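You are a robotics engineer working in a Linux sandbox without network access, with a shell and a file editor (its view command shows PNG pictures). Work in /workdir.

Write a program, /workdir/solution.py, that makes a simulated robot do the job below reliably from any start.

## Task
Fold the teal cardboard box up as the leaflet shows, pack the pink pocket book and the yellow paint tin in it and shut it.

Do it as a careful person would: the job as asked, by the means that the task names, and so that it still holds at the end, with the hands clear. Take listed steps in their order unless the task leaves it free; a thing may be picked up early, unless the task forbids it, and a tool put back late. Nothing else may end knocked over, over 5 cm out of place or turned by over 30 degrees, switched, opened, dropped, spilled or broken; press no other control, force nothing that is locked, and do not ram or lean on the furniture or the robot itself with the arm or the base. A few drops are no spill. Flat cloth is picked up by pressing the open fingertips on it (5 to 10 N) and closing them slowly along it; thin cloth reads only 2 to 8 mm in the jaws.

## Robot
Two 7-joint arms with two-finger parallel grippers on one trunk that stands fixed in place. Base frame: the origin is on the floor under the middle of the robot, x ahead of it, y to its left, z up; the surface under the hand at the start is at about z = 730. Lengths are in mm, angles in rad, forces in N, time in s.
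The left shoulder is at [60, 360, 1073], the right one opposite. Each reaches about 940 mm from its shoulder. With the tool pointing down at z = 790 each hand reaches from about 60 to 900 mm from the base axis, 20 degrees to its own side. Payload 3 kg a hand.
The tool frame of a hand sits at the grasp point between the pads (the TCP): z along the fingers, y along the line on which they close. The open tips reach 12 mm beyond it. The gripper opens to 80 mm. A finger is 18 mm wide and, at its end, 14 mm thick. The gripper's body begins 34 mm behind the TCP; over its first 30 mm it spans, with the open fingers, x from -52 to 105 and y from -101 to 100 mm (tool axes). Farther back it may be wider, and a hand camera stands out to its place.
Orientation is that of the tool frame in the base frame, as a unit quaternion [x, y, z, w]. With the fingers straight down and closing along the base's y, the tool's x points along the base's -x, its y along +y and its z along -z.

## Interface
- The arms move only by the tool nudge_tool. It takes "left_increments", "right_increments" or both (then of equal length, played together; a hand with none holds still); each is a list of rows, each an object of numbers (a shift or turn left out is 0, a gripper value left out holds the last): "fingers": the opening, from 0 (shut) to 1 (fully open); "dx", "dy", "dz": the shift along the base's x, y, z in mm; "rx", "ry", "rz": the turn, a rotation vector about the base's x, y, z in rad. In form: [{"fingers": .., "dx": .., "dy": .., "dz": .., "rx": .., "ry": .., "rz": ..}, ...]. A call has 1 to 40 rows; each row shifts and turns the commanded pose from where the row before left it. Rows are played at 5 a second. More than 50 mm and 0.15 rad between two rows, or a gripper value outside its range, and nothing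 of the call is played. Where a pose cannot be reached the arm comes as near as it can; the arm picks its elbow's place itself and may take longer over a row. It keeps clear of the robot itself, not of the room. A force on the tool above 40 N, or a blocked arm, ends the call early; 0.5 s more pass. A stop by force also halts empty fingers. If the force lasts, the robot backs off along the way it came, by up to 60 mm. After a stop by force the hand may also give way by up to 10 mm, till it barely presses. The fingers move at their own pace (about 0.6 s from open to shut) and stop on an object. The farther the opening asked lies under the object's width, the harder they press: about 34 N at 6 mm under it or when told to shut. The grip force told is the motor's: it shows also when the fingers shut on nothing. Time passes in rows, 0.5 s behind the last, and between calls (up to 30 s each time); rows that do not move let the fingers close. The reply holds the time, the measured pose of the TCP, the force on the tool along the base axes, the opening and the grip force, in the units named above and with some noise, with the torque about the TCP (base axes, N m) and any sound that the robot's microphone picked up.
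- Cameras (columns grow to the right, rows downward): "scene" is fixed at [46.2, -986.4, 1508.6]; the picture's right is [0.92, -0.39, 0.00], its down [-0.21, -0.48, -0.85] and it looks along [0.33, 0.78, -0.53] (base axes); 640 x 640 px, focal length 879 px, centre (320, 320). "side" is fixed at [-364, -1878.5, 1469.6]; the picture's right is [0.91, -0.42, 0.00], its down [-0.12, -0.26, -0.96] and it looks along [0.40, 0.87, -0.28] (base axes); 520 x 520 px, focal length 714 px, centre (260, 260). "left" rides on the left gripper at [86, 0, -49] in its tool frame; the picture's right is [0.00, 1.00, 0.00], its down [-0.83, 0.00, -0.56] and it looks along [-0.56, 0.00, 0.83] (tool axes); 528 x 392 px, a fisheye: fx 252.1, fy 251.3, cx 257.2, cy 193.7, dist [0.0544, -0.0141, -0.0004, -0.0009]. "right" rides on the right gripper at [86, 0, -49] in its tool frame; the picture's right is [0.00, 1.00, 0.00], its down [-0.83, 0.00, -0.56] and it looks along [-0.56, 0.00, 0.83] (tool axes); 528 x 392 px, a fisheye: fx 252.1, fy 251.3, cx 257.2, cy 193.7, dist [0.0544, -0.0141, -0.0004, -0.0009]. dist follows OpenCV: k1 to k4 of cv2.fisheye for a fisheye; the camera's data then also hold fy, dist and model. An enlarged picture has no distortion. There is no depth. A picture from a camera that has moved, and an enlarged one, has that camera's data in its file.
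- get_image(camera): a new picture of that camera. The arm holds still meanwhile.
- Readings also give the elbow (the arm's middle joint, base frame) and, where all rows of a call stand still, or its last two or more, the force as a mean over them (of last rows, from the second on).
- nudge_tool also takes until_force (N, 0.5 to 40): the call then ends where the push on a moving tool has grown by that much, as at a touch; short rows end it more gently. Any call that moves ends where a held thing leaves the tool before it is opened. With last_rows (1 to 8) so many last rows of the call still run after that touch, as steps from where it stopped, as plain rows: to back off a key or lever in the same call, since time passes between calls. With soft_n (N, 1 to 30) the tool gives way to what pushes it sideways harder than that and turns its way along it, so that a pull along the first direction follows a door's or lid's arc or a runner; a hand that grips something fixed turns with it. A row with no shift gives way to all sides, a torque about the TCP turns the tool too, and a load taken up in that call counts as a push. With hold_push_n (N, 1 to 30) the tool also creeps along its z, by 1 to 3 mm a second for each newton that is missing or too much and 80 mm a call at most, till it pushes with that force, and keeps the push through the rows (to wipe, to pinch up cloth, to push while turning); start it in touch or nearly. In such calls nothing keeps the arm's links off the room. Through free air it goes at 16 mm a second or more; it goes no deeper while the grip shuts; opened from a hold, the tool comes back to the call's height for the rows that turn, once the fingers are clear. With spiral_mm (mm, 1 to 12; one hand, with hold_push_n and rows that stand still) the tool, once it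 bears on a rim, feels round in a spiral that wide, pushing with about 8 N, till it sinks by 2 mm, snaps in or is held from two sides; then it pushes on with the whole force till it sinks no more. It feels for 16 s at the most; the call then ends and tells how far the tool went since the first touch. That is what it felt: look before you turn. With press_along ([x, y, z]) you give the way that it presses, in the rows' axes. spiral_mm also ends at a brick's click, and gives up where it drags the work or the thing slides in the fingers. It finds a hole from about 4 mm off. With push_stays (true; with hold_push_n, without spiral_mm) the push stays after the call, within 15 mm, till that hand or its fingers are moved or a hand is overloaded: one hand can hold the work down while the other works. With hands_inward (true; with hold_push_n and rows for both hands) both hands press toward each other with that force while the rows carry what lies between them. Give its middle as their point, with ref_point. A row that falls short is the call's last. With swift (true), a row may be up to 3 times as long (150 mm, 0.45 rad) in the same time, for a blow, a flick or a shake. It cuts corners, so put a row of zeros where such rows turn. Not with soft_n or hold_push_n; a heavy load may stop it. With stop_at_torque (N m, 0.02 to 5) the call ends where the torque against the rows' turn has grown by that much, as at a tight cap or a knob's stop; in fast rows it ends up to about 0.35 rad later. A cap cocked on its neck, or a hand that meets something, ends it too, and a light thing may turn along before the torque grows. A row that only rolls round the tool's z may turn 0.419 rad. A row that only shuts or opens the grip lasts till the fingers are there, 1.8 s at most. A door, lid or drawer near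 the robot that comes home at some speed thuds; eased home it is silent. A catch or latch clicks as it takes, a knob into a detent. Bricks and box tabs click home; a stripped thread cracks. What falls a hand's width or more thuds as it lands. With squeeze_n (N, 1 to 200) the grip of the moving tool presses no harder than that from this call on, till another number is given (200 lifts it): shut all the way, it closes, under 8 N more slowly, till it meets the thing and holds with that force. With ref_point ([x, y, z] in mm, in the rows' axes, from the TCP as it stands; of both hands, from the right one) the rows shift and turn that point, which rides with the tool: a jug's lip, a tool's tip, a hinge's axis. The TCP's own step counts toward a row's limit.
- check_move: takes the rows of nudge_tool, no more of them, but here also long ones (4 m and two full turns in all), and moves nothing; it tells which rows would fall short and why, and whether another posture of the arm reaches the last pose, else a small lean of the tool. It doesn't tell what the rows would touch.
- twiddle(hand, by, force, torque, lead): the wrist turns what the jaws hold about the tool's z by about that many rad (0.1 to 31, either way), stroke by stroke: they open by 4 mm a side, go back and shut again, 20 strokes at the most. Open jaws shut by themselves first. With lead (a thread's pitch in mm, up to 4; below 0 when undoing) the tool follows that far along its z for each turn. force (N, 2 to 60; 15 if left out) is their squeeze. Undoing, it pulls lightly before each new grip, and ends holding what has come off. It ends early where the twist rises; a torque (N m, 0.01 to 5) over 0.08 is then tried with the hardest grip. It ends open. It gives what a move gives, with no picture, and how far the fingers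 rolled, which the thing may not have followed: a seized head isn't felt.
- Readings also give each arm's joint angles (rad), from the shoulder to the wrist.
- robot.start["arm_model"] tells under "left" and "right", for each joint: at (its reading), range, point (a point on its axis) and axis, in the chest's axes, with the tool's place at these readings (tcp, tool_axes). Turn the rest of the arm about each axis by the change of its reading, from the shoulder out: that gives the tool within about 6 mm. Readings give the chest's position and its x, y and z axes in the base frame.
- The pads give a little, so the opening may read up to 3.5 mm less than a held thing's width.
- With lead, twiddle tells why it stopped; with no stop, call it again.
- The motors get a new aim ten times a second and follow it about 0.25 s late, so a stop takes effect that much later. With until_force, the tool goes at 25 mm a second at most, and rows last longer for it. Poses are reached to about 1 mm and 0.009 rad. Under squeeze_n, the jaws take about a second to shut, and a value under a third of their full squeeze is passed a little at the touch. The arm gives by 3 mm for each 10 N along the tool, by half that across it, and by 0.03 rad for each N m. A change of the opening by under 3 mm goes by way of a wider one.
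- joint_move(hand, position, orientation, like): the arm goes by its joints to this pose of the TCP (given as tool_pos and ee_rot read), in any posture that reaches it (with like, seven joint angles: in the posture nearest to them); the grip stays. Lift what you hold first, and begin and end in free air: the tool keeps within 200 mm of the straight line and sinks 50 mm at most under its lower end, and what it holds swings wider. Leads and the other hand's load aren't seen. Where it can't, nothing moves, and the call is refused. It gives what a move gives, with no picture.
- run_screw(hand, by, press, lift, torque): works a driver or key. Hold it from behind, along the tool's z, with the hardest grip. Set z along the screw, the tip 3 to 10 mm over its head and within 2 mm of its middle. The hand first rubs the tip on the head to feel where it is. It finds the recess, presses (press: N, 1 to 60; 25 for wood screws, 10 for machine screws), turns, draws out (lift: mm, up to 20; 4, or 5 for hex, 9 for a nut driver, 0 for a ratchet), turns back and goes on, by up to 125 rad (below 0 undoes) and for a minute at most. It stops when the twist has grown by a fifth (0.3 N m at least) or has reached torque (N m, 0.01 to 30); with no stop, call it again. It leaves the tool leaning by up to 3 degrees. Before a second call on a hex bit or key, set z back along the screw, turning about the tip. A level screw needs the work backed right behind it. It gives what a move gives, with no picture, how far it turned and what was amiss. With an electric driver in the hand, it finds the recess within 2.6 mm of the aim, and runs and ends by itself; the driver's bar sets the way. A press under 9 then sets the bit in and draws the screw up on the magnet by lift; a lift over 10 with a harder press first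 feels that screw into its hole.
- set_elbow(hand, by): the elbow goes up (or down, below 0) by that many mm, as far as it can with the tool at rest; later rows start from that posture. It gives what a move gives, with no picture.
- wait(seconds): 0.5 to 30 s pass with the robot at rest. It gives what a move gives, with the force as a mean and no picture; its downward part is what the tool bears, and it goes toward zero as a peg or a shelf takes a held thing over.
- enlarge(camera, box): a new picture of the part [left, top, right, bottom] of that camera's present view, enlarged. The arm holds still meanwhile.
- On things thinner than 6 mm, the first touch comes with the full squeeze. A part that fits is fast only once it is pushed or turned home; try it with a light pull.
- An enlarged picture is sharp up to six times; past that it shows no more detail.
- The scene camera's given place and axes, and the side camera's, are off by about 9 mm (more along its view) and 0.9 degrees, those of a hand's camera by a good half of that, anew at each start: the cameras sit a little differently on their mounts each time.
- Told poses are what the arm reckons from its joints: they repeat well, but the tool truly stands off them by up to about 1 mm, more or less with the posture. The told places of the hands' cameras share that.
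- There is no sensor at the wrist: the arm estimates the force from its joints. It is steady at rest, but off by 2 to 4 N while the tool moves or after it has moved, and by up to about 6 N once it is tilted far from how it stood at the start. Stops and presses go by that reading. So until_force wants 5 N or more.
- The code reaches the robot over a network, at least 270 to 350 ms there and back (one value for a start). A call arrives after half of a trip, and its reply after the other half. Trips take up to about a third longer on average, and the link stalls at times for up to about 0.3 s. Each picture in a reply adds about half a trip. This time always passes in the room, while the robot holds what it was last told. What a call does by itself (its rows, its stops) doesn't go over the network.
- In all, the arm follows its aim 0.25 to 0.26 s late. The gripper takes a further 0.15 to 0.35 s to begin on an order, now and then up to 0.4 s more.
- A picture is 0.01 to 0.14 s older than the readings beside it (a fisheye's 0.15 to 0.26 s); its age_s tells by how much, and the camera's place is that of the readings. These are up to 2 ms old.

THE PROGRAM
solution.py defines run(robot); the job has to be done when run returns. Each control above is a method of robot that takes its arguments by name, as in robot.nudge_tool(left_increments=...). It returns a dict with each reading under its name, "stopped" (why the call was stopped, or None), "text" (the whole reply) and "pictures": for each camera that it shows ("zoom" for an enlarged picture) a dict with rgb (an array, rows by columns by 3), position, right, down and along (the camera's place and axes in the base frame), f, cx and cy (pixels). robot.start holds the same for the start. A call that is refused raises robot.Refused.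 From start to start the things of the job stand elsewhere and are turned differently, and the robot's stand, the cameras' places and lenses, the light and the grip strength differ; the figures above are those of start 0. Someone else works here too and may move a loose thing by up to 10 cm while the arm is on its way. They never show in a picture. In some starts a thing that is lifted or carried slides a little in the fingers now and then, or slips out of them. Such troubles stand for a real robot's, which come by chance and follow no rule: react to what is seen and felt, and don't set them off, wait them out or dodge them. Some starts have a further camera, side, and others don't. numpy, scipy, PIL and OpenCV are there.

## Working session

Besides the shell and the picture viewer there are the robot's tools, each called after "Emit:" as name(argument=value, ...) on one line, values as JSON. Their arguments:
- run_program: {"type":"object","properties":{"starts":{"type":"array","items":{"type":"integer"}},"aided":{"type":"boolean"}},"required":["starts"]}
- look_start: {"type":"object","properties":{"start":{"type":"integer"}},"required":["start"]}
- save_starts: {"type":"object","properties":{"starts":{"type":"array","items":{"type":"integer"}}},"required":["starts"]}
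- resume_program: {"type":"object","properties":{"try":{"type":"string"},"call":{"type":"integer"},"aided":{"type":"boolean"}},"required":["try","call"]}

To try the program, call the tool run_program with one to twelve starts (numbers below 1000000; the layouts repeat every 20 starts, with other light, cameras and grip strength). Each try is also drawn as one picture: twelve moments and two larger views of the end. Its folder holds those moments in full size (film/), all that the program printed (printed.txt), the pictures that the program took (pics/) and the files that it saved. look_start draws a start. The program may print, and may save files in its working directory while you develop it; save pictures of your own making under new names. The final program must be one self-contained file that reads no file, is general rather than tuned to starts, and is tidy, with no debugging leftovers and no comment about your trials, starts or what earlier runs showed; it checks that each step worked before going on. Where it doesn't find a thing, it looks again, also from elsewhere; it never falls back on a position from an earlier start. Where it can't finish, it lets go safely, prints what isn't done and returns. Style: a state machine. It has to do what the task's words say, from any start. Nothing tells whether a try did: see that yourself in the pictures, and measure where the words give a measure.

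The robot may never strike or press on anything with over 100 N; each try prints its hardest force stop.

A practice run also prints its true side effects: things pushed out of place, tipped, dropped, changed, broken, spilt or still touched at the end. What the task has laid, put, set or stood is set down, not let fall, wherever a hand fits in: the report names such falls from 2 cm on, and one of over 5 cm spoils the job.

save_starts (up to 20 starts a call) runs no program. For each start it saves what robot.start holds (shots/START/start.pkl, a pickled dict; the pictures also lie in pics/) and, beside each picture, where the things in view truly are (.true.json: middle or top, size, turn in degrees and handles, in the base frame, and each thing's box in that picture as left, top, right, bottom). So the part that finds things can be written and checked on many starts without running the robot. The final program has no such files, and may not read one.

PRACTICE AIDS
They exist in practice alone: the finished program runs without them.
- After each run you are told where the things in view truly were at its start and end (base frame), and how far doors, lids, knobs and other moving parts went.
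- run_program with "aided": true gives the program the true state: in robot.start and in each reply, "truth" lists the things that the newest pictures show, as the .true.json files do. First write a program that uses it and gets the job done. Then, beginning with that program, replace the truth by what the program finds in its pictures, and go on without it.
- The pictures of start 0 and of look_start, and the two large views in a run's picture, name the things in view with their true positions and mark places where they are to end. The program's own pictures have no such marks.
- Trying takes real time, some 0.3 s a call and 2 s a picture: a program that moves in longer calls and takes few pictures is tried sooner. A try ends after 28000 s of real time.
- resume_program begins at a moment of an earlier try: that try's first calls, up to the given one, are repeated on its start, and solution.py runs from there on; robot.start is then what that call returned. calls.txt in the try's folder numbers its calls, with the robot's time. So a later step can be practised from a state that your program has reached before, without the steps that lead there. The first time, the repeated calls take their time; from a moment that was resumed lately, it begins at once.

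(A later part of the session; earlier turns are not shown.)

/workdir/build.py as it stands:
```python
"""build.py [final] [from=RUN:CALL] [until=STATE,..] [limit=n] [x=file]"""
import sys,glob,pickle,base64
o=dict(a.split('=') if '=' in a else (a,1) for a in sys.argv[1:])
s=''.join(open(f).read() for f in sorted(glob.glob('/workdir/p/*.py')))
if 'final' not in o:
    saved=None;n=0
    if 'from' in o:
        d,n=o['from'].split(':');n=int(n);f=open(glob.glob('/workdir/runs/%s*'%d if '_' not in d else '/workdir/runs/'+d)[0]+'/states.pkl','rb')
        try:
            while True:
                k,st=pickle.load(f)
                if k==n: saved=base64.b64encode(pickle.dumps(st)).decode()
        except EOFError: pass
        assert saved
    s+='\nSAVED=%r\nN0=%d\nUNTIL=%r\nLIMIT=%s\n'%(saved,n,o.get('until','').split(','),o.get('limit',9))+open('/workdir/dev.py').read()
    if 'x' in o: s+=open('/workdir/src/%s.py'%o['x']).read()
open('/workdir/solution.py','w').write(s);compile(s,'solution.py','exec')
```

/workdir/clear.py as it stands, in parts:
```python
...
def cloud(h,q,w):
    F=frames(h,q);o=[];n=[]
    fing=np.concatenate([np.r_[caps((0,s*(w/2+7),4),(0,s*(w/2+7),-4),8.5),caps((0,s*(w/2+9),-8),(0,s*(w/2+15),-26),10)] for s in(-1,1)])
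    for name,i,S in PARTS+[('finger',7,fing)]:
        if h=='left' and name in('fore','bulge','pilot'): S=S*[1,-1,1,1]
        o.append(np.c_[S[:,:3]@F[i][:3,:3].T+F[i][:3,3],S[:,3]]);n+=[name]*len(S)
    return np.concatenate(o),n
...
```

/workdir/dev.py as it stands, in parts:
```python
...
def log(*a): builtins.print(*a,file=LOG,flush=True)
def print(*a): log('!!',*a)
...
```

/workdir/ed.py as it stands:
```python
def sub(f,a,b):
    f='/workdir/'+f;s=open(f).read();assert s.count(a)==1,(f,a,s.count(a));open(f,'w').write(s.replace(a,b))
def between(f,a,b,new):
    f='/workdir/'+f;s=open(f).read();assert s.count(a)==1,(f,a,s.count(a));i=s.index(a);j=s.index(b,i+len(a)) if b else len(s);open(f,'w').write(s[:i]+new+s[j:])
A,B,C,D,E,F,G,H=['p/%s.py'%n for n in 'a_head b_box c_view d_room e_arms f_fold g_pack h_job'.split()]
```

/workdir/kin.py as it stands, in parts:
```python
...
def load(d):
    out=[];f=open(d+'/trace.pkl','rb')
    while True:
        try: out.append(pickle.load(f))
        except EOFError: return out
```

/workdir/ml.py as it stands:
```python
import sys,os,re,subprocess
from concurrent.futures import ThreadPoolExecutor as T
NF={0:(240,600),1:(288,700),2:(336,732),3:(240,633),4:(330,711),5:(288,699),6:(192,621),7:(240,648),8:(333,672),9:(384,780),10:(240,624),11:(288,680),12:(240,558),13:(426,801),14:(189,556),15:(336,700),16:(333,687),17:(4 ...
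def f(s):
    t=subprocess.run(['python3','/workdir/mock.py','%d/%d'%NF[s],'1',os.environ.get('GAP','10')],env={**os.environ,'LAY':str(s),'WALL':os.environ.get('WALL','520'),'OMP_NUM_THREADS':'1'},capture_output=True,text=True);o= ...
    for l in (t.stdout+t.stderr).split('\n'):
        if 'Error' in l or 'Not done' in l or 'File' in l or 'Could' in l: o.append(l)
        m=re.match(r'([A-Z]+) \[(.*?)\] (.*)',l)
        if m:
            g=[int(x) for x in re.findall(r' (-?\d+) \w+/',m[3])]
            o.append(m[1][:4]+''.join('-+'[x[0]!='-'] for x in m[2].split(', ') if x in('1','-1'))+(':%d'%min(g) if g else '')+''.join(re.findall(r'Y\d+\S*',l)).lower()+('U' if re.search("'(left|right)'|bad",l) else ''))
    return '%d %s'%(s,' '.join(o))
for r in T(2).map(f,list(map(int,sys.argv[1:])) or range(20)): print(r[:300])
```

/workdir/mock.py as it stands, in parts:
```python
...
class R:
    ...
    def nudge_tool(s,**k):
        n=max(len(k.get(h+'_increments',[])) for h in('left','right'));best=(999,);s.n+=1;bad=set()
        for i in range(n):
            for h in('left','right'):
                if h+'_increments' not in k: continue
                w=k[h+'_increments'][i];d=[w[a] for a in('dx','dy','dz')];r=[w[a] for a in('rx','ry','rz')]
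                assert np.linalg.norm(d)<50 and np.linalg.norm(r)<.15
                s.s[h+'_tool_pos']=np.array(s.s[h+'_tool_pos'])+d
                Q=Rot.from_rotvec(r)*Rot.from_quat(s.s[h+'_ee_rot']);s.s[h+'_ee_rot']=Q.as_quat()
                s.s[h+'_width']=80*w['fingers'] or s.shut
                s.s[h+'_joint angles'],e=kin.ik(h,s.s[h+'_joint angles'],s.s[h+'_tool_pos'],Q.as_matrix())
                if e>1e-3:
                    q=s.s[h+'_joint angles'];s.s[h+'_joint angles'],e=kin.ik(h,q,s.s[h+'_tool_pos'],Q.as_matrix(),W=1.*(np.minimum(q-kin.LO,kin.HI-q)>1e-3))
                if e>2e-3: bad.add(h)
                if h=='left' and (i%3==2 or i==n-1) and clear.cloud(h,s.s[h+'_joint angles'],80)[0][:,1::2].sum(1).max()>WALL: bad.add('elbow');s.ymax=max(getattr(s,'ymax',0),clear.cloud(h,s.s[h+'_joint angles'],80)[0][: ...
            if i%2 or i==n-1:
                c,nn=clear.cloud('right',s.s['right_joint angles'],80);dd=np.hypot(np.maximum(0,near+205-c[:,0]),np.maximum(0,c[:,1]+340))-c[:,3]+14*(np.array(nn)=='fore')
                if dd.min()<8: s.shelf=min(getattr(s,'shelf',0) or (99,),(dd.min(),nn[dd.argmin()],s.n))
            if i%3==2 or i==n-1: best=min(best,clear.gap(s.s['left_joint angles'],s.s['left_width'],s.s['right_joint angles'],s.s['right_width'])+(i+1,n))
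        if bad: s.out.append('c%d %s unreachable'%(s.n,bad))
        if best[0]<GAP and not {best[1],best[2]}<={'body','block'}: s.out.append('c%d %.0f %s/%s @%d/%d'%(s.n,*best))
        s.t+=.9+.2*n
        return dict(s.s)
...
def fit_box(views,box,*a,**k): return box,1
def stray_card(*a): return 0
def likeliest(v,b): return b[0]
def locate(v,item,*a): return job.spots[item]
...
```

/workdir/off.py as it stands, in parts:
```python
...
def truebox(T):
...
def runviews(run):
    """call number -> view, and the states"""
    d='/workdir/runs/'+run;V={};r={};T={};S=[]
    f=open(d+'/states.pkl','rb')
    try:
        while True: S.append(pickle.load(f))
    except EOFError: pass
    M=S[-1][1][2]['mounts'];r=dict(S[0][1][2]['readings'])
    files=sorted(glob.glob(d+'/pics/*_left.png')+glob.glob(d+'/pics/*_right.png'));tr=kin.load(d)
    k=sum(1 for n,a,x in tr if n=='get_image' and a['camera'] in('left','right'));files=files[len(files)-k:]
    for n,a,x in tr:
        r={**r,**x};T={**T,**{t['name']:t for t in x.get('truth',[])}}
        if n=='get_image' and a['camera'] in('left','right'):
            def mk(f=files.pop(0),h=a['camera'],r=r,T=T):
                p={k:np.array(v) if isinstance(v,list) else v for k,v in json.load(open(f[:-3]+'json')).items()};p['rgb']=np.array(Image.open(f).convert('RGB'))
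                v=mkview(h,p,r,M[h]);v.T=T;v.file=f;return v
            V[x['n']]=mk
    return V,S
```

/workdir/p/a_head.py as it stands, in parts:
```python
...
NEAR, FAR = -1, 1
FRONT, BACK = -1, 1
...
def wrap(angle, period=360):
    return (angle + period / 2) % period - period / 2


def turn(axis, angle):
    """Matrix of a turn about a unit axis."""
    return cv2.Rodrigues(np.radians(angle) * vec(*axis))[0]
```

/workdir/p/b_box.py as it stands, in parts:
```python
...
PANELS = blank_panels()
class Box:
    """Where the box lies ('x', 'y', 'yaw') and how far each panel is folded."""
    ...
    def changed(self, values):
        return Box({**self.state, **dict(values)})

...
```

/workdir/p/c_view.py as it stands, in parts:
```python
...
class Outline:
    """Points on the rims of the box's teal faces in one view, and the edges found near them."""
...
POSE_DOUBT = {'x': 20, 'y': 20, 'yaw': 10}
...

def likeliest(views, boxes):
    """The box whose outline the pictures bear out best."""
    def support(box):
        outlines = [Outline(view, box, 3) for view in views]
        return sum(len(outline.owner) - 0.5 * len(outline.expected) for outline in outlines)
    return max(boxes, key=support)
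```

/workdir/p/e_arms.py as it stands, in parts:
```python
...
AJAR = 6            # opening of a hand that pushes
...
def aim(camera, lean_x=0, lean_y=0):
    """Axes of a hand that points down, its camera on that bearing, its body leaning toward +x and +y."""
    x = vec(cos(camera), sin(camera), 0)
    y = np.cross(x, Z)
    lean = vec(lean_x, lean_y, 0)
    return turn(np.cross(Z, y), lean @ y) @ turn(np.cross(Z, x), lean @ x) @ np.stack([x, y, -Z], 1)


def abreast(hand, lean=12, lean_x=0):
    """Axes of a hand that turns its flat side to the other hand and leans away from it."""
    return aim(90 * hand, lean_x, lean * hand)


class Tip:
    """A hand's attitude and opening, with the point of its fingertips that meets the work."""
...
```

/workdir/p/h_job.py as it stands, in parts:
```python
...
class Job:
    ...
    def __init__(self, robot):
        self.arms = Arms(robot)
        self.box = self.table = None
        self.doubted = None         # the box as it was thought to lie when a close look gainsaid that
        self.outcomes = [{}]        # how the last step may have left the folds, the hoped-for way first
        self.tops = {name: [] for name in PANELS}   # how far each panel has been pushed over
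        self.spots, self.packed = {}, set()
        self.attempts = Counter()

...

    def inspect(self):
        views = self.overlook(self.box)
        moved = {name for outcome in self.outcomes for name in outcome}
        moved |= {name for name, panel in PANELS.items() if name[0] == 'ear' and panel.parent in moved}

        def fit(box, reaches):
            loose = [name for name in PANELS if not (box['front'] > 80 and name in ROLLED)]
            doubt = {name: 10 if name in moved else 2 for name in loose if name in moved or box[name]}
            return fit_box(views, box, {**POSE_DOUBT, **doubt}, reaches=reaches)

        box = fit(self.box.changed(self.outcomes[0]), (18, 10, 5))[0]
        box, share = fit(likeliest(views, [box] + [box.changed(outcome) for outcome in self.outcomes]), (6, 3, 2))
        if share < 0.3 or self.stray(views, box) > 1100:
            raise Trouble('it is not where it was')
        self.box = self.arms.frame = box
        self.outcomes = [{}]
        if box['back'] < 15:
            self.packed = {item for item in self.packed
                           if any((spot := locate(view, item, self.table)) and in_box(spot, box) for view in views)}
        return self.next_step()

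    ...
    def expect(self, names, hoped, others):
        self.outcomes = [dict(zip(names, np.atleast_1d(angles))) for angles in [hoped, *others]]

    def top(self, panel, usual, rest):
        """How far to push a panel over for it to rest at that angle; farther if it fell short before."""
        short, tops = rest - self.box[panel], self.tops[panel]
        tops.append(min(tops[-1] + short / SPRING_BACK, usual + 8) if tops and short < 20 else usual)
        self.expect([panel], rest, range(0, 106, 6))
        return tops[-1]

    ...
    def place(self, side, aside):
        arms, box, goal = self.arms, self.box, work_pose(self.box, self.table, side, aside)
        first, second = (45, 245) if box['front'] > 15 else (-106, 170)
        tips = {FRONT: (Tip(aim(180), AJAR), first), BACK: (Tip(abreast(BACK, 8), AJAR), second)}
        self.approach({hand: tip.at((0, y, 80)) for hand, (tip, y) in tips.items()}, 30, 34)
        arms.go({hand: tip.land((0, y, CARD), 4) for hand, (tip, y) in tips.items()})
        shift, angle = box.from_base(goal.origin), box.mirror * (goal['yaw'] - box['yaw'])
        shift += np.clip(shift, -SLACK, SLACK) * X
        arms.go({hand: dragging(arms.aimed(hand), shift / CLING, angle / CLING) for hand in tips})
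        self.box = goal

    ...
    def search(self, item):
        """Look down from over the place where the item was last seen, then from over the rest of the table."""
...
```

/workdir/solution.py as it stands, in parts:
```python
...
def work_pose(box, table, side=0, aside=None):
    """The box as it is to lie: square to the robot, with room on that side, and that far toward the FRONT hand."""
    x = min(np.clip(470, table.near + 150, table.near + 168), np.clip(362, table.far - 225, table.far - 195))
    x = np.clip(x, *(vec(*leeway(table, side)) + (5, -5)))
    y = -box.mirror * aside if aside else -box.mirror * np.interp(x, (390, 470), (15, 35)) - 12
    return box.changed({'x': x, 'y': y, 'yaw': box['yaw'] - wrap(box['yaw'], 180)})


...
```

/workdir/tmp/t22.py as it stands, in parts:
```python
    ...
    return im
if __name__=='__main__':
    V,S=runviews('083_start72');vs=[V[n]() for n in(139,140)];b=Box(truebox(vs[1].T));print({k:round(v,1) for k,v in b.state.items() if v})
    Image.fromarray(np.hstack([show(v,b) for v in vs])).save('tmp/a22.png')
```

View /workdir/tmp/a22.png

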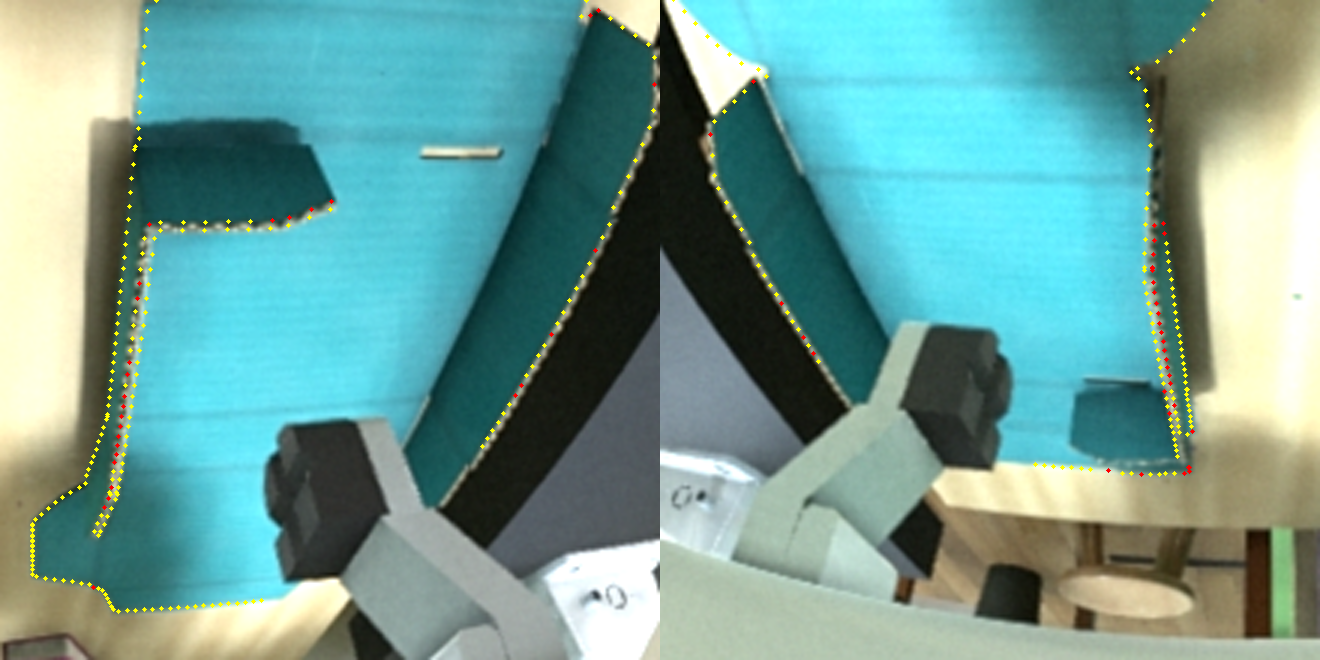

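```bash
cd /workdir && nproc && cat > bench.py <<'E'
"""bench.py variant... : inspections of recorded runs, estimated offline"""
import os;os.environ['OMP_NUM_THREADS']=os.environ['OPENBLAS_NUM_THREADS']='1'
from off import *
from multiprocessing import Pool
cv2.setNumThreads(1)
ROLLED = {'front': 89.5, 'top': 88, 'inner': 91, ('side', NEAR): 89, ('side', FAR): 89,('ear', NEAR, FRONT): 89.5, ('ear', FAR, FRONT): 89.5}
def short(n): return n[:2] if isinstance(n,str) else n[0][0]+''.join('NF'[(n[1]+1)//2])+(''.join('fb'[(n[2]+1)//2]) if len(n)>2 else '')
exec(open('/workdir/tmp/est.py').read())
def cases(run):
    V,S=runviews(run);ends=[s[0] for s in S[1:]]+[9999]
    for (n,(step,J,A)),e in zip(S,ends):
        if step[2][0][1]!='INSPECT': continue
        ks=[k for k in V if n<k<=e]
        if len(ks)==2: yield n,[V[k]() for k in ks],Box(J['box'][1]),J['outcomes']
def one(a):
    run,name=a;f=eval(name);o=[];last=None;lastv=None
    for n,vs,box,outs in cases(run):
        if last: box=last.changed({k:box[k] for k in POSE_DOUBT})
        moved={k for x in outs for k in x}
        def err(b,vs): T=truebox(vs[1].T);return {k:wrap(b[k]-T[k]) for k in T if k not in('top','inner') and (b['back']<15 or k in('back','lid','x','y','yaw'))}
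        b,share=f(vs,box,outs);o.append((run[-2:],n,0,err(b,vs),moved,share))
        if lastv and moved: b2,share=f(lastv,box,outs);o.append((run[-2:],n,1,err(b2,lastv),moved,share))
        last,lastv=b,vs
    return o
if __name__=='__main__':
    runs=sorted(os.path.basename(d) for d in glob.glob('/workdir/runs/'+os.environ.get('R','08[13]*')))
    for name in sys.argv[1:]:
        with Pool(int(os.environ.get('J',4))) as p: R=sum(p.map(one,[(r,name) for r in runs]),[])
        print('##',name,len(R),'min share %.2f'%min(r[5] for r in R))
        for k in(0,1):
            E={}
            for r in R:
                if r[2]==k:
                    for n,e in r[3].items(): E.setdefault(n,[]).append((abs(e),e,r[0],r[1]))
            if k==0: print(' ',*['%s %.1f/%+.0f'%(short(n),np.sqrt(np.mean([x[0]**2 for x in v])),max(v)[1]) for n,v in E.items()])
            bad=[(short(n),x) for n,v in E.items() for x in v if x[0]>(9 if k==0 else 14)]
            print('  undone' if k else '  done','bad',dict(Counter(n for n,x in bad)),*['%s:%s/%d%+.0f'%(n,x[2],x[3],x[1]) for n,x in sorted(bad,key=lambda b:-b[1][0])[:5]])
E
cat > tmp/est.py <<'E'
def old(views,box,outcomes):
    moved = {name for outcome in outcomes for name in outcome}
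    moved |= {name for name, panel in PANELS.items() if name[0] == 'ear' and panel.parent in moved}
    def fit(box, reaches):
        loose = [name for name in PANELS if not (box['front'] > 80 and name in ROLLED)]
        doubt = {name: 10 if name in moved else 2 for name in loose if name in moved or box[name]}
        return fit_box(views, box, {**POSE_DOUBT, **doubt}, reaches=reaches)
    box = fit(box.changed(outcomes[0]), (18, 10, 5))[0]
    return fit(likeliest(views, [box] + [box.changed(outcome) for outcome in outcomes]), (6, 3, 2))
def support(views,box,w=.5):
    outlines = [Outline(view, box, 3) for view in views]
    return sum(len(outline.owner) - w * len(outline.expected) for outline in outlines)
def new(dm=3,du=1,bonus=4,r2=(4,2),de=2,w=.5):
    def f(views,box,outcomes):
        moved = {name for outcome in outcomes for name in outcome}
        box = fit_box(views,box.changed(outcomes[0]),POSE_DOUBT,reaches=(18, 10, 5, 3))[0]
        B=[box.changed(o) for o in outcomes];box=B[np.argmax([support(views,b,w)+bonus*(i==0) for i,b in enumerate(B)])]
        loose = [name for name in PANELS if not (box['front'] > 80 and name in ROLLED)]
        doubt = {name: dm if name in moved else de if name[0]=='ear' and box[name]<30 else du for name in loose if name in moved or box[name] or name[0]=='ear' and box[PANELS[name].parent]>60}
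        return fit_box(views, box, {**POSE_DOUBT, **doubt}, reaches=r2)
    return f
E
time python3 bench.py old 'new()'
```

```text
2
## old 641 min share 0.44
  x 1.6/-11 y 1.5/-14 ya 0.3/+2 fr 0.1/-0 ba 1.0/-7 li 0.7/+7 fl 2.5/-24 sF 0.8/-10 eFf 9.2/-88 eFb 2.4/+17 wF 0.4/-2 sN 2.4/+11 eNf 1.3/-7 eNb 1.3/+7 wN 1.4/+5
  done bad {'x': 2, 'y': 1, 'fl': 5, 'sF': 2, 'eFf': 4, 'eFb': 8, 'sN': 8} eFf:72/163-88 eFf:72/144-88 eFf:72/154-87 eFf:72/135-87 fl:38/229-24
  undone bad {'y': 1, 'fl': 4, 'eFf': 4, 'eFb': 4, 'eNb': 1} eNb:76/118+102 eFb:76/106+97 eFf:72/154-88 eFf:38/87+75 eFf:34/110+57
Still running in the background as job /tmp/bash_jobs.1000/9139c2bc8873 (pid 14215).
```

```bash
tail -4 /tmp/bash_jobs.1000/9139c2bc8873/stdout; cat /tmp/bash_jobs.1000/9139c2bc8873/stderr
```

```text
## new() 641 min share 0.43
  x 1.6/-11 y 1.5/-14 ya 0.3/+2 fr 0.1/-0 ba 0.8/-7 li 0.6/-4 fl 1.8/-22 sF 0.4/-2 eFf 0.9/+7 eFb 1.7/+7 wF 0.4/-1 sN 1.8/+8 eNf 0.6/+4 eNb 1.0/+5 wN 1.3/+5
  done bad {'x': 2, 'y': 1, 'fl': 3} fl:38/241-22 fl:38/217-20 fl:26/217-15 y:35/20-14 x:79/46-11
  undone bad {'y': 1, 'fl': 2, 'eFf': 5, 'eFb': 7, 'eNb': 1} eNb:76/118+102 eFb:76/106+97 eFf:72/135+94 eFb:74/126+94 eFf:60/96+93

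real	13m9.298s
user	24m1.934s
sys	0m1.164s
```

```bash
cd /workdir && cat > tmp/t23.py <<'E'
from bench import *
for run,ns in(('083_start76',(106,118)),('083_start60',(96,)),('083_start72',(135,)),('083_start74',(126,)),('083_start68',(109,))):
    lastv=None
    for n,vs,box,outs in cases(run):
        if n in ns:
            k=list(outs[0])[0]
            for v in(lastv,vs):
                b=fit_box(v,box.changed(outs[0]),POSE_DOUBT,reaches=(18,10,5,3))[0]
                s=np.array([support(v,b.changed({k:a})) for a in range(-12,106,6)]);print(run[-2:],short(k),'true %3d'%truebox(v[1].T)[k],(s-np.median(s)).astype(int))
        lastv=vs
        if n>=max(ns): break
E
python3 tmp/t23.py
```

```text
76 eFb true  -6 [13 18  6  5  1  2 -5 -6 -7 -7 -7 -8 -3 -2  0  0  0  8  8  8]
76 eFb true  85 [-12 -11  -8  -5  -4  -2   0  -1  -1   0   0   0   5   6   4   6  10   8   8   9]
76 eNb true  -6 [ 9 11  4  3  2  1  1  0  0 -7 -9 -9 -9 -9 -8 -4  0  0  6  6]
76 eNb true  85 [-10  -7  -4   0  -2  -1   0   1   0   0  -1  -1   0   0   2  10  13  12   9   9]
60 eFf true  -7 [ 1  6  3 -2 -7 -7 -6 -5 -3 -1  3  0 -1  0  0  0  1  1  1  1]
60 eFf true  86 [-12  -8  -6  -7  -8  -9  -9  -7  -2  -1   2   2   1   3   5   8  12  11   4   3]
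72 eFf true  -7 [14 15  1  1 -2 -3 -4 -1  0 -2 -1  1  0  0  0  0  0  0  1  1]
72 eFf true  87 [-5 -8 -2 -1 -3 -3 -5  0 -1  0 -1  0  2  2  5  7 14 16  7  6]
74 eFb true  -7 [12 12  7 -6 -8 -7 -7 -4  0  0  0  0  0  0  0  2  3  3  3  2]
74 eFb true  85 [-11 -12 -10 -16 -13 -12 -12  -8   0   0   0   0   0   2   2   7   7   7   6   6]
```

```bash
cd /workdir && cat > tmp/e.py <<'E'
from ed import *
between(C,"def likeliest(",None,'''def likeliest(views, boxes):
    """The box whose outline the pictures bear out best; the first, if there is little to choose."""
    def support(box):
        outlines = [Outline(view, box, 3) for view in views]
        return sum(len(outline.owner) - 0.5 * len(outline.expected) for outline in outlines) + 3 * (box is boxes[0])

    return max(boxes, key=support)
''')
between(H,"        moved = {name for outcome in self.outcomes for name in outcome}\n","        if share < 0.3 or",'''        box = fit_box(views, self.box.changed(self.outcomes[0]), POSE_DOUBT, reaches=(18, 10, 5, 3))[0]
        box = likeliest(views, [self.box.changed({**outcome, **{name: box[name] for name in POSE_DOUBT}})
                                for outcome in self.outcomes])
        box, share = fit_box(views, box, {**POSE_DOUBT, **dict(self.fold_doubts(box))}, reaches=(4, 2))
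''')
sub(H,"    def inspect(self):\n",'''    def fold_doubts(self, box):
        """The panels that may have turned in the last step, each with about how far."""
        for name, panel in PANELS.items():
            if box['front'] > 80 and name in ROLLED:
                continue
            if any(name in outcome for outcome in self.outcomes):
                yield name, 3
            elif name[0] == 'ear' and box[panel.parent] > 60 and box[name] < 30:
                yield name, 2
            elif box[name]:
                yield name, 1

    def inspect(self):
''')
sub(H,"self.expect([panel], rest, range(0, 106, 6))","self.expect([panel], rest, range(-6, 106, 6))")
E
python3 tmp/e.py; cat > tmp/t24.py <<'E'
import kin,clear,numpy as np
N=np.array(clear.cloud('left',np.zeros(7),0)[1])
for d,near in(('083_start63',240),('081_start23',240)):
  for n,k,r in kin.load('runs/'+d):
    if 'left_width' not in r or n=='get_image': continue
    c=clear.cloud('right',r['right_joint angles'],r['right_width'])[0];v=np.hypot(np.maximum(0,near+205-c[:,0]),np.maximum(0,c[:,1]+340))-c[:,3]+14*(N=='fore')+8
    if v.min()<25: print(d,r['n'],round(v.min()),N[v.argmin()],c[v.argmin()].round(),np.round(r['right_tool_pos']))
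E
python3 tmp/t24.py; grep '^== ' runs/083_start63/log.txt | grep PLACE
```

```text
083_start63 170 5 cam [ 431. -339.  878.   17.] [ 422. -240.  824.]
083_start63 173 5 cam [ 431. -340.  800.   17.] [ 422. -241.  746.]
081_start23 170 15 cam [ 422. -333.  878.   17.] [ 413. -234.  824.]
081_start23 173 15 cam [ 422. -332.  800.   17.] [ 414. -233.  746.]
== 12 t=14 PLACE [-1, None]
== 24 t=43 PLACE [-1, None]
== 168 t=377 PLACE [-1, 154]
== 229 t=536 PLACE [0, 54]
```

```bash
cd /workdir && cat > tmp/e.py <<'E'
from ed import *
sub(H,"""        first, second = (45, 245) if box['front'] > 15 else (-106, 170)
        tips = {FRONT: (Tip(aim(180), AJAR), first), BACK: (Tip(abreast(BACK, 8), AJAR), second)}
""","""        first, second, camera = (42, 238, 102) if box['front'] > 15 else (-106, 170, 90)
        tips = {FRONT: (Tip(aim(180), AJAR), first), BACK: (Tip(turn(Z, camera - 90) @ abreast(BACK, 8), AJAR), second)}
""")
E
python3 tmp/e.py; sed -i 's/if dd.min()<8:/if dd.min()<float(os.environ.get("SHELF",8)):/' mock.py; SHELF=25 GAP=25 WALL=530 python3 ml.py 0 3 2 6 14 12 13 2>&1 | grep -oE '^[0-9]+|(PLAC|IPLA|SHUT)[^ ]*' | tr '\n' ' '
```

```text
0 3 PLAC-y0[15,fore,c2] SHUTy0[-1,cam,c5] 2 SHUTy0[16,cam,c5] 6 SHUTy0[14,fore,c2] 14 SHUTy0[13,fore,c2] 12 13 
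```

```bash
cd /workdir && cat > tmp/e.py <<'E'
from ed import *
sub(H,"""        first, second, camera = (42, 238, 102) if box['front'] > 15 else (-106, 170, 90)
        tips = {FRONT: (Tip(aim(180), AJAR), first), BACK: (Tip(turn(Z, camera - 90) @ abreast(BACK, 8), AJAR), second)}
""","""        first, second, twist = (42, 238, 12) if box['front'] > 15 else (-106, 170, 0)
        tips = {FRONT: (Tip(aim(180), AJAR), first), BACK: (Tip(turn(Z, twist) @ abreast(BACK, 8), AJAR), second)}
""")
sub(G,"""    x = min(np.clip(470, table.near + 150, table.near + 168), np.clip(362, table.far - 225, table.far - 195))
""","""    x = np.clip(470, table.near + 150, table.near + 161 + 7 * box.mirror)
    x = min(x, np.clip(362, table.far - 225, table.far - 195))
""")
E
python3 tmp/e.py; python3 ml.py 2>&1 | cut -c1-220 | tr '\n' ';'; python3 build.py final; awk 'length>120' solution.py; python3 -m pyflakes solution.py 2>&1 | head; python3 - <<'E'
import re,collections
s=open('/workdir/solution.py').read();c=collections.Counter(re.findall(r'\w+',s))
print([n for n in re.findall(r'^\s*(?:def|class) (\w+)',s,re.M)+re.findall(r'\b[A-Z_]{3,}\b',s) if c[n]==1])
E
```

```text
0 ;1 ;2 EAR+-y521 SHUTy524;3 ;4 ;5 ;6 ROLLy0[3,l6,c7] IROLy0[3,fore,c2];7 ;8 ;9 SHUTy520;10 CARRy521;11 ;12 ;13 SLIDy520;14 EAR--:10 ROLLy0[3,l6,c7] IROLy0[-4,fore,c2];15 SHUTy523;16 ;17 ;18 SLIDy521;19 ;
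python3.13: No module named pyflakes
['__getitem__', 'survey', 'inspect', 'latch', 'TM_CCORR', 'MORPH_OPEN']
```

```bash
cd /workdir && cat > tmp/t25.py <<'E'
from bench import *
import re
f=new(bonus=3)
for d in sorted(glob.glob('runs/07*')+glob.glob('runs/080*')+glob.glob('runs/06[5-9]*')):
    try: L=open(d+'/log.txt').read()
    except OSError: continue
    if not re.search('Could not (fold the front|shut)',L) and len(re.findall('== .* (ROLL)',L))<2: continue
    try:
      for n,vs,box,outs in cases(d[5:]):
        T=truebox(vs[1].T)
        if 'front' in outs[0] and T.get('front',90)<80:
            print(d[5:],n,*[[round(b[k]) for k in('front','top','inner') if k in getattr(b,'state',b)] for b in(T,old(vs,box,outs)[0],f(vs,box,outs)[0])])
    except Exception as e: print(d,repr(e)[:60])
E
python3 tmp/t25.py
```

```text
071_start2 184 [50, 55, 22] [50, 42, 38] [50, 40, 40]
071_start2 207 [44, 57, 22] [44, 38, 45] [44, 41, 42]
071_start2 220 [48, 58, 22] [48, 41, 43] [47, 42, 42]
073_start12 195 [52, 54, 62] [53, 57, 57] [53, 57, 57]
073_start12 219 [52, 48, 62] [53, 49, 60] [53, 53, 55]
073_start15 159 [52, 54, 62] [51, 65, 49] [51, 58, 56]
073_start15 172 [51, 34, 62] [52, 46, 51] [52, 54, 55]
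073_start15 194 [48, 46, 55] [48, 50, 64] [48, 57, 57]
073_start18 181 [52, 54, 63] [52, 60, 55] [52, 59, 57]
073_start18 217 [13, 59, 17] [90, 88, 91] [90, 88, 91]
073_start18 225 [13, 59, 17] [51, 1, 1] [52, 0, 0]
073_start18 231 [13, 59, 17] [51, 1, 1] [52, 0, 1]
074_start15 183 [52, 45, 62] [51, 54, 58] [51, 56, 56]
078_start10 149 [52, 55, 60] [52, 58, 57] [52, 57, 57]
078_start9 164 [51, 56, 49] [50, 53, 56] [50, 54, 55]
```

```bash
cd /workdir && cp -r p bak/p084 && python3 build.py final && cp solution.py bak/solution084.py && md5sum solution.py
```

```text
87442cda94b4db275960f386ba54ac37  solution.py
```

Emit:
run_program(starts=[1012,1003,1014,1006,1002,1018,1000,1001,1019,1008])

```text
start 1012: the program ran to its end; ended at 881 s after 362 calls; force stops 0; side effects: none; picture: runs/084_start1012/film.png
truly, at the start (base frame, mm): teal cardboard box middle [368.0, -9.0, 731.0], turned -19.0 degrees; pink pocket book middle [385.0, 350.0, 740.0], turned 110.0 degrees; teal cardboard box inside top [369.0, -8.0, 733.0], turned -19.0 degrees; yellow paint tin middle [609.0, 325.0, 739.0], turned -107.0 degrees; box leaflet middle [667.0, -14.0, 863.0], turned -95.0 degrees; teal cardboard box right back ear middle [501.0, 51.0, 731.0], turned to 0.0 degrees (shut 90.0, open 0.0); teal cardboard box right side middle [468.0, -44.0, 731.0], turned to -0.0 degrees (shut 90.0, open 0.0); teal cardboard box right lid wing middle [524.0, 148.0, 731.0], turned to 0.0 degrees (shut 90.0, open 0.0); teal cardboard box back wall middle [402.0, 86.0, 731.0], turned to -0.0 degrees (shut 90.0, open 0.0); teal cardboard box lid middle [433.0, 176.0, 731.0], turned to 0.0 degrees (shut 90.0, open 0.0); teal cardboard box right front ear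 middle [434.0, -141.0, 731.0], turned to -0.0 degrees (shut 90.0, open 0.0); teal cardboard box lid flap middle [463.0, 262.0, 731.0], turned to 0.0 degrees (shut 90.0, open 0.0); teal cardboard box front wall middle [335.0, -104.0, 731.0], turned to -0.0 degrees (shut 90.0, open 0.0); teal cardboard box left back ear middle [302.0, 120.0, 731.0], turned to 0.0 degrees (shut 90.0, open 0.0); teal cardboard box left lid wing middle [344.0, 210.0, 731.0], turned to 0.0 degrees (shut 90.0, open 0.0); teal cardboard box wall top middle [326.0, -130.0, 731.0], turned to -0.0 degrees (shut 90.0, open 0.0)
truly, at the end (base frame, mm): teal cardboard box middle [359.0, -59.0, 731.0], turned 0.0 degrees; pink pocket book middle [357.0, -88.0, 743.0], turned 179.0 degrees; teal cardboard box inside top [359.0, -58.0, 733.0], turned 0.0 degrees; yellow paint tin middle [360.0, -15.0, 742.0], turned -180.0 degrees; teal cardboard box right front ear middle [411.0, -133.0, 756.0], turned to 89.6 degrees (shut 90.0, open 0.0); teal cardboard box wall top middle [359.0, -133.0, 780.0], turned to 89.2 degrees (shut 90.0, open 0.0); teal cardboard box right side middle [441.0, -60.0, 756.0], turned to 89.5 degrees (shut 90.0, open 0.0); teal cardboard box right lid wing middle [435.0, -56.0, 759.0], turned to 93.3 degrees (shut 90.0, open 0.0); teal cardboard box front wall middle [359.0, -136.0, 756.0], turned to 89.4 degrees (shut 90.0, open 0.0); teal cardboard box inner wall middle [359.0, -129.0, 756.0], turned to 89.9 degrees (shut 90.0, open 0.0); teal cardboard box lid flap middle [359.0, -125.0, 755.0], turned to 85.8 degrees (shut 90.0, open 0.0); teal cardboard box lid middle [359.0, -52.0, 777.0], turned to 94.0 degrees (shut 90.0, open 0.0); teal cardboard box right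 back ear middle [415.0, 14.0, 756.0], turned to 89.4 degrees (shut 90.0, open 0.0); box leaflet middle [667.0, -14.0, 863.0], turned -95.0 degrees; teal cardboard box back wall middle [360.0, 18.0, 756.0], turned to 87.8 degrees (shut 90.0, open 0.0); teal cardboard box left front ear middle [306.0, -132.0, 756.0], turned to 89.6 degrees (shut 90.0, open 0.0)
truly, parts that move: teal cardboard box right back ear turns from 90 (shut) to 0 (open) degrees: 0 at the start, -20.2 to 90.1 on the way, 89.4 at the end; teal cardboard box right side turns from 90 (shut) to 0 (open) degrees: -0 at the start, -0 to 145 on the way, 89.5 at the end; teal cardboard box right lid wing turns from 90 (shut) to 0 (open) degrees: 0 at the start, 0 to 158.3 on the way, 93.3 at the end; teal cardboard box back wall turns from 90 (shut) to 0 (open) degrees: -0 at the start, -0.6 to 90.5 on the way, 87.8 at the end; teal cardboard box lid turns from 90 (shut) to 0 (open) degrees: 0 at the start, -1 to 94 on the way, 94 at the end; teal cardboard box right front ear turns from 90 (shut) to 0 (open) degrees: -0 at the start, -19.8 to 92.2 on the way, 89.6 at the end; teal cardboard box lid flap turns from 90 (shut) to 0 (open) degrees: 0 at the start, 0 to 133.8 on the way, 85.8 at the end; teal cardboard box front wall turns from 90 (shut) to 0 (open) degrees: -0 at the start, -0.1 to 90.5 on the way, 89.4 at the end
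The box is folded, packed and shut.

start 1003: the program ran to its end; ended at 821 s after 330 calls; force stops 0; side effects: none; picture: runs/084_start1003/film.png
truly, at the start (base frame, mm): teal cardboard box middle [469.0, 57.0, 731.0], turned -166.0 degrees; pink pocket book middle [351.0, 377.0, 740.0], turned 121.0 degrees; teal cardboard box inside top [470.0, 56.0, 733.0], turned -166.0 degrees; yellow paint tin middle [537.0, 371.0, 739.0], turned 111.0 degrees; box leaflet middle [742.0, 148.0, 863.0], turned -94.0 degrees; teal cardboard box left back ear middle [596.0, -15.0, 731.0], turned to 0.0 degrees (shut 90.0, open 0.0); teal cardboard box left side middle [572.0, 82.0, 731.0], turned to -0.0 degrees (shut 90.0, open 0.0); teal cardboard box left lid wing middle [609.0, -114.0, 731.0], turned to 0.0 degrees (shut 90.0, open 0.0); teal cardboard box inner wall middle [433.0, 208.0, 731.0], turned to 0.0 degrees (shut 90.0, open 0.0); teal cardboard box back wall middle [493.0, -41.0, 731.0], turned to -0.0 degrees (shut 90.0, open 0.0); teal cardboard box wall top middle [439.0, 182.0, 731.0], turned to -0.0 degrees (shut 90.0, open 0.0); teal cardboard box lid middle [516.0, -133.0, 731.0], turned to 0.0 degrees (shut 90.0, open 0.0); teal cardboard box left front ear middle [548.0, 182.0, 731.0], turned to -0.0 degrees (shut 90.0, open 0.0); teal cardboard box front wall middle [446.0, 155.0, 731.0], turned to -0.0 degrees (shut 90.0, open 0.0); teal cardboard box right front ear middle [343.0, 132.0, 731.0], turned to -0.0 degrees (shut 90.0, open 0.0); teal cardboard box lid flap middle [537.0, -222.0, 731.0], turned to 0.0 degrees (shut 90.0, open 0.0)
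truly, at the end (base frame, mm): teal cardboard box middle [398.0, 58.0, 731.0], turned -180.0 degrees; pink pocket book middle [402.0, 91.0, 743.0], turned 179.0 degrees; teal cardboard box inside top [398.0, 56.0, 733.0], turned -180.0 degrees; yellow paint tin middle [399.0, 16.0, 742.0], turned -180.0 degrees; teal cardboard box wall top middle [398.0, 132.0, 780.0], turned to 87.1 degrees (shut 90.0, open 0.0); teal cardboard box left front ear middle [451.0, 132.0, 756.0], turned to 89.6 degrees (shut 90.0, open 0.0); teal cardboard box left lid wing middle [474.0, 54.0, 759.0], turned to 93.6 degrees (shut 90.0, open 0.0); teal cardboard box left side middle [480.0, 58.0, 756.0], turned to 89.5 degrees (shut 90.0, open 0.0); teal cardboard box front wall middle [398.0, 135.0, 756.0], turned to 89.4 degrees (shut 90.0, open 0.0); teal cardboard box inner wall middle [398.0, 128.0, 756.0], turned to 92.0 degrees (shut 90.0, open 0.0); teal cardboard box lid flap middle [398.0, 123.0, 756.0], turned to 85.7 degrees (shut 90.0, open 0.0); teal cardboard box lid middle [398.0, 51.0, 778.0], turned to 94.0 degrees (shut 90.0, open 0.0); teal cardboard box left back ear middle [453.0, -15.0, 756.0], turned to 89.4 degrees (shut 90.0, open 0.0); teal cardboard box right front ear middle [346.0, 132.0, 756.0], turned to 89.6 degrees (shut 90.0, open 0.0); teal cardboard box back wall middle [399.0, -19.0, 756.0], turned to 87.5 degrees (shut 90.0, open 0.0); teal cardboard box right lid wing middle [322.0, 54.0, 759.0], turned to 91.3 degrees (shut 90.0, open 0.0)
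truly, parts that move: teal cardboard box left back ear turns from 90 (shut) to 0 (open) degrees: 0 at the start, -19.4 to 90.3 on the way, 89.4 at the end; teal cardboard box left side turns from 90 (shut) to 0 (open) degrees: -0 at the start, -0 to 144.8 on the way, 89.5 at the end; teal cardboard box left lid wing turns from 90 (shut) to 0 (open) degrees: 0 at the start, 0 to 159.5 on the way, 93.6 at the end; teal cardboard box inner wall turns from 90 (shut) to 0 (open) degrees: 0 at the start, 0 to 108.6 on the way, 92 at the end; teal cardboard box back wall turns from 90 (shut) to 0 (open) degrees: -0 at the start, -0.2 to 90.6 on the way, 87.5 at the end; teal cardboard box wall top turns from 90 (shut) to 0 (open) degrees: -0 at the start, -0 to 97.5 on the way, 87.1 at the end; teal cardboard box lid turns from 90 (shut) to 0 (open) degrees: 0 at the start, -0.9 to 94 on the way, 94 at the end; teal cardboard box left front ear turns from 90 (shut) to 0 (open) degrees: -0 at the start, -19.1 to 90 on the way, 89.6 at the end
Could not carry the paint tin: the box seems to have moved. Looking again.
The box is folded, packed and shut.

start 1014: the program ran to its end; ended at 866 s after 356 calls; force stops 0; side effects: none; picture: runs/084_start1014/film.png
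truly, at the start (base frame, mm): teal cardboard box middle [379.0, -26.0, 731.0], turned 4.0 degrees; pink pocket book middle [283.0, 337.0, 740.0], turned 177.0 degrees; teal cardboard box inside top [379.0, -24.0, 733.0], turned 4.0 degrees; yellow paint tin middle [506.0, 461.0, 739.0], turned 80.0 degrees; box leaflet middle [657.0, 141.0, 863.0], turned -76.0 degrees; teal cardboard box right side middle [485.0, -19.0, 731.0], turned to -0.0 degrees (shut 90.0, open 0.0); teal cardboard box right back ear middle [478.0, 81.0, 731.0], turned to 0.0 degrees (shut 90.0, open 0.0); teal cardboard box lid flap middle [361.0, 261.0, 731.0], turned to 0.0 degrees (shut 90.0, open 0.0); teal cardboard box right front ear middle [491.0, -121.0, 731.0], turned to -0.0 degrees (shut 90.0, open 0.0); teal cardboard box right lid wing middle [462.0, 179.0, 731.0], turned to 0.0 degrees (shut 90.0, open 0.0); teal cardboard box back wall middle [373.0, 75.0, 731.0], turned to -0.0 degrees (shut 90.0, open 0.0); teal cardboard box lid middle [367.0, 170.0, 731.0], turned to 0.0 degrees (shut 90.0, open 0.0); teal cardboard box front wall middle [386.0, -126.0, 731.0], turned to -0.0 degrees (shut 90.0, open 0.0); teal cardboard box left lid wing middle [272.0, 167.0, 731.0], turned to 0.0 degrees (shut 90.0, open 0.0); teal cardboard box wall top middle [387.0, -153.0, 731.0], turned to -0.0 degrees (shut 90.0, open 0.0); teal cardboard box inner wall middle [389.0, -180.0, 731.0], turned to 0.0 degrees (shut 90.0, open 0.0)
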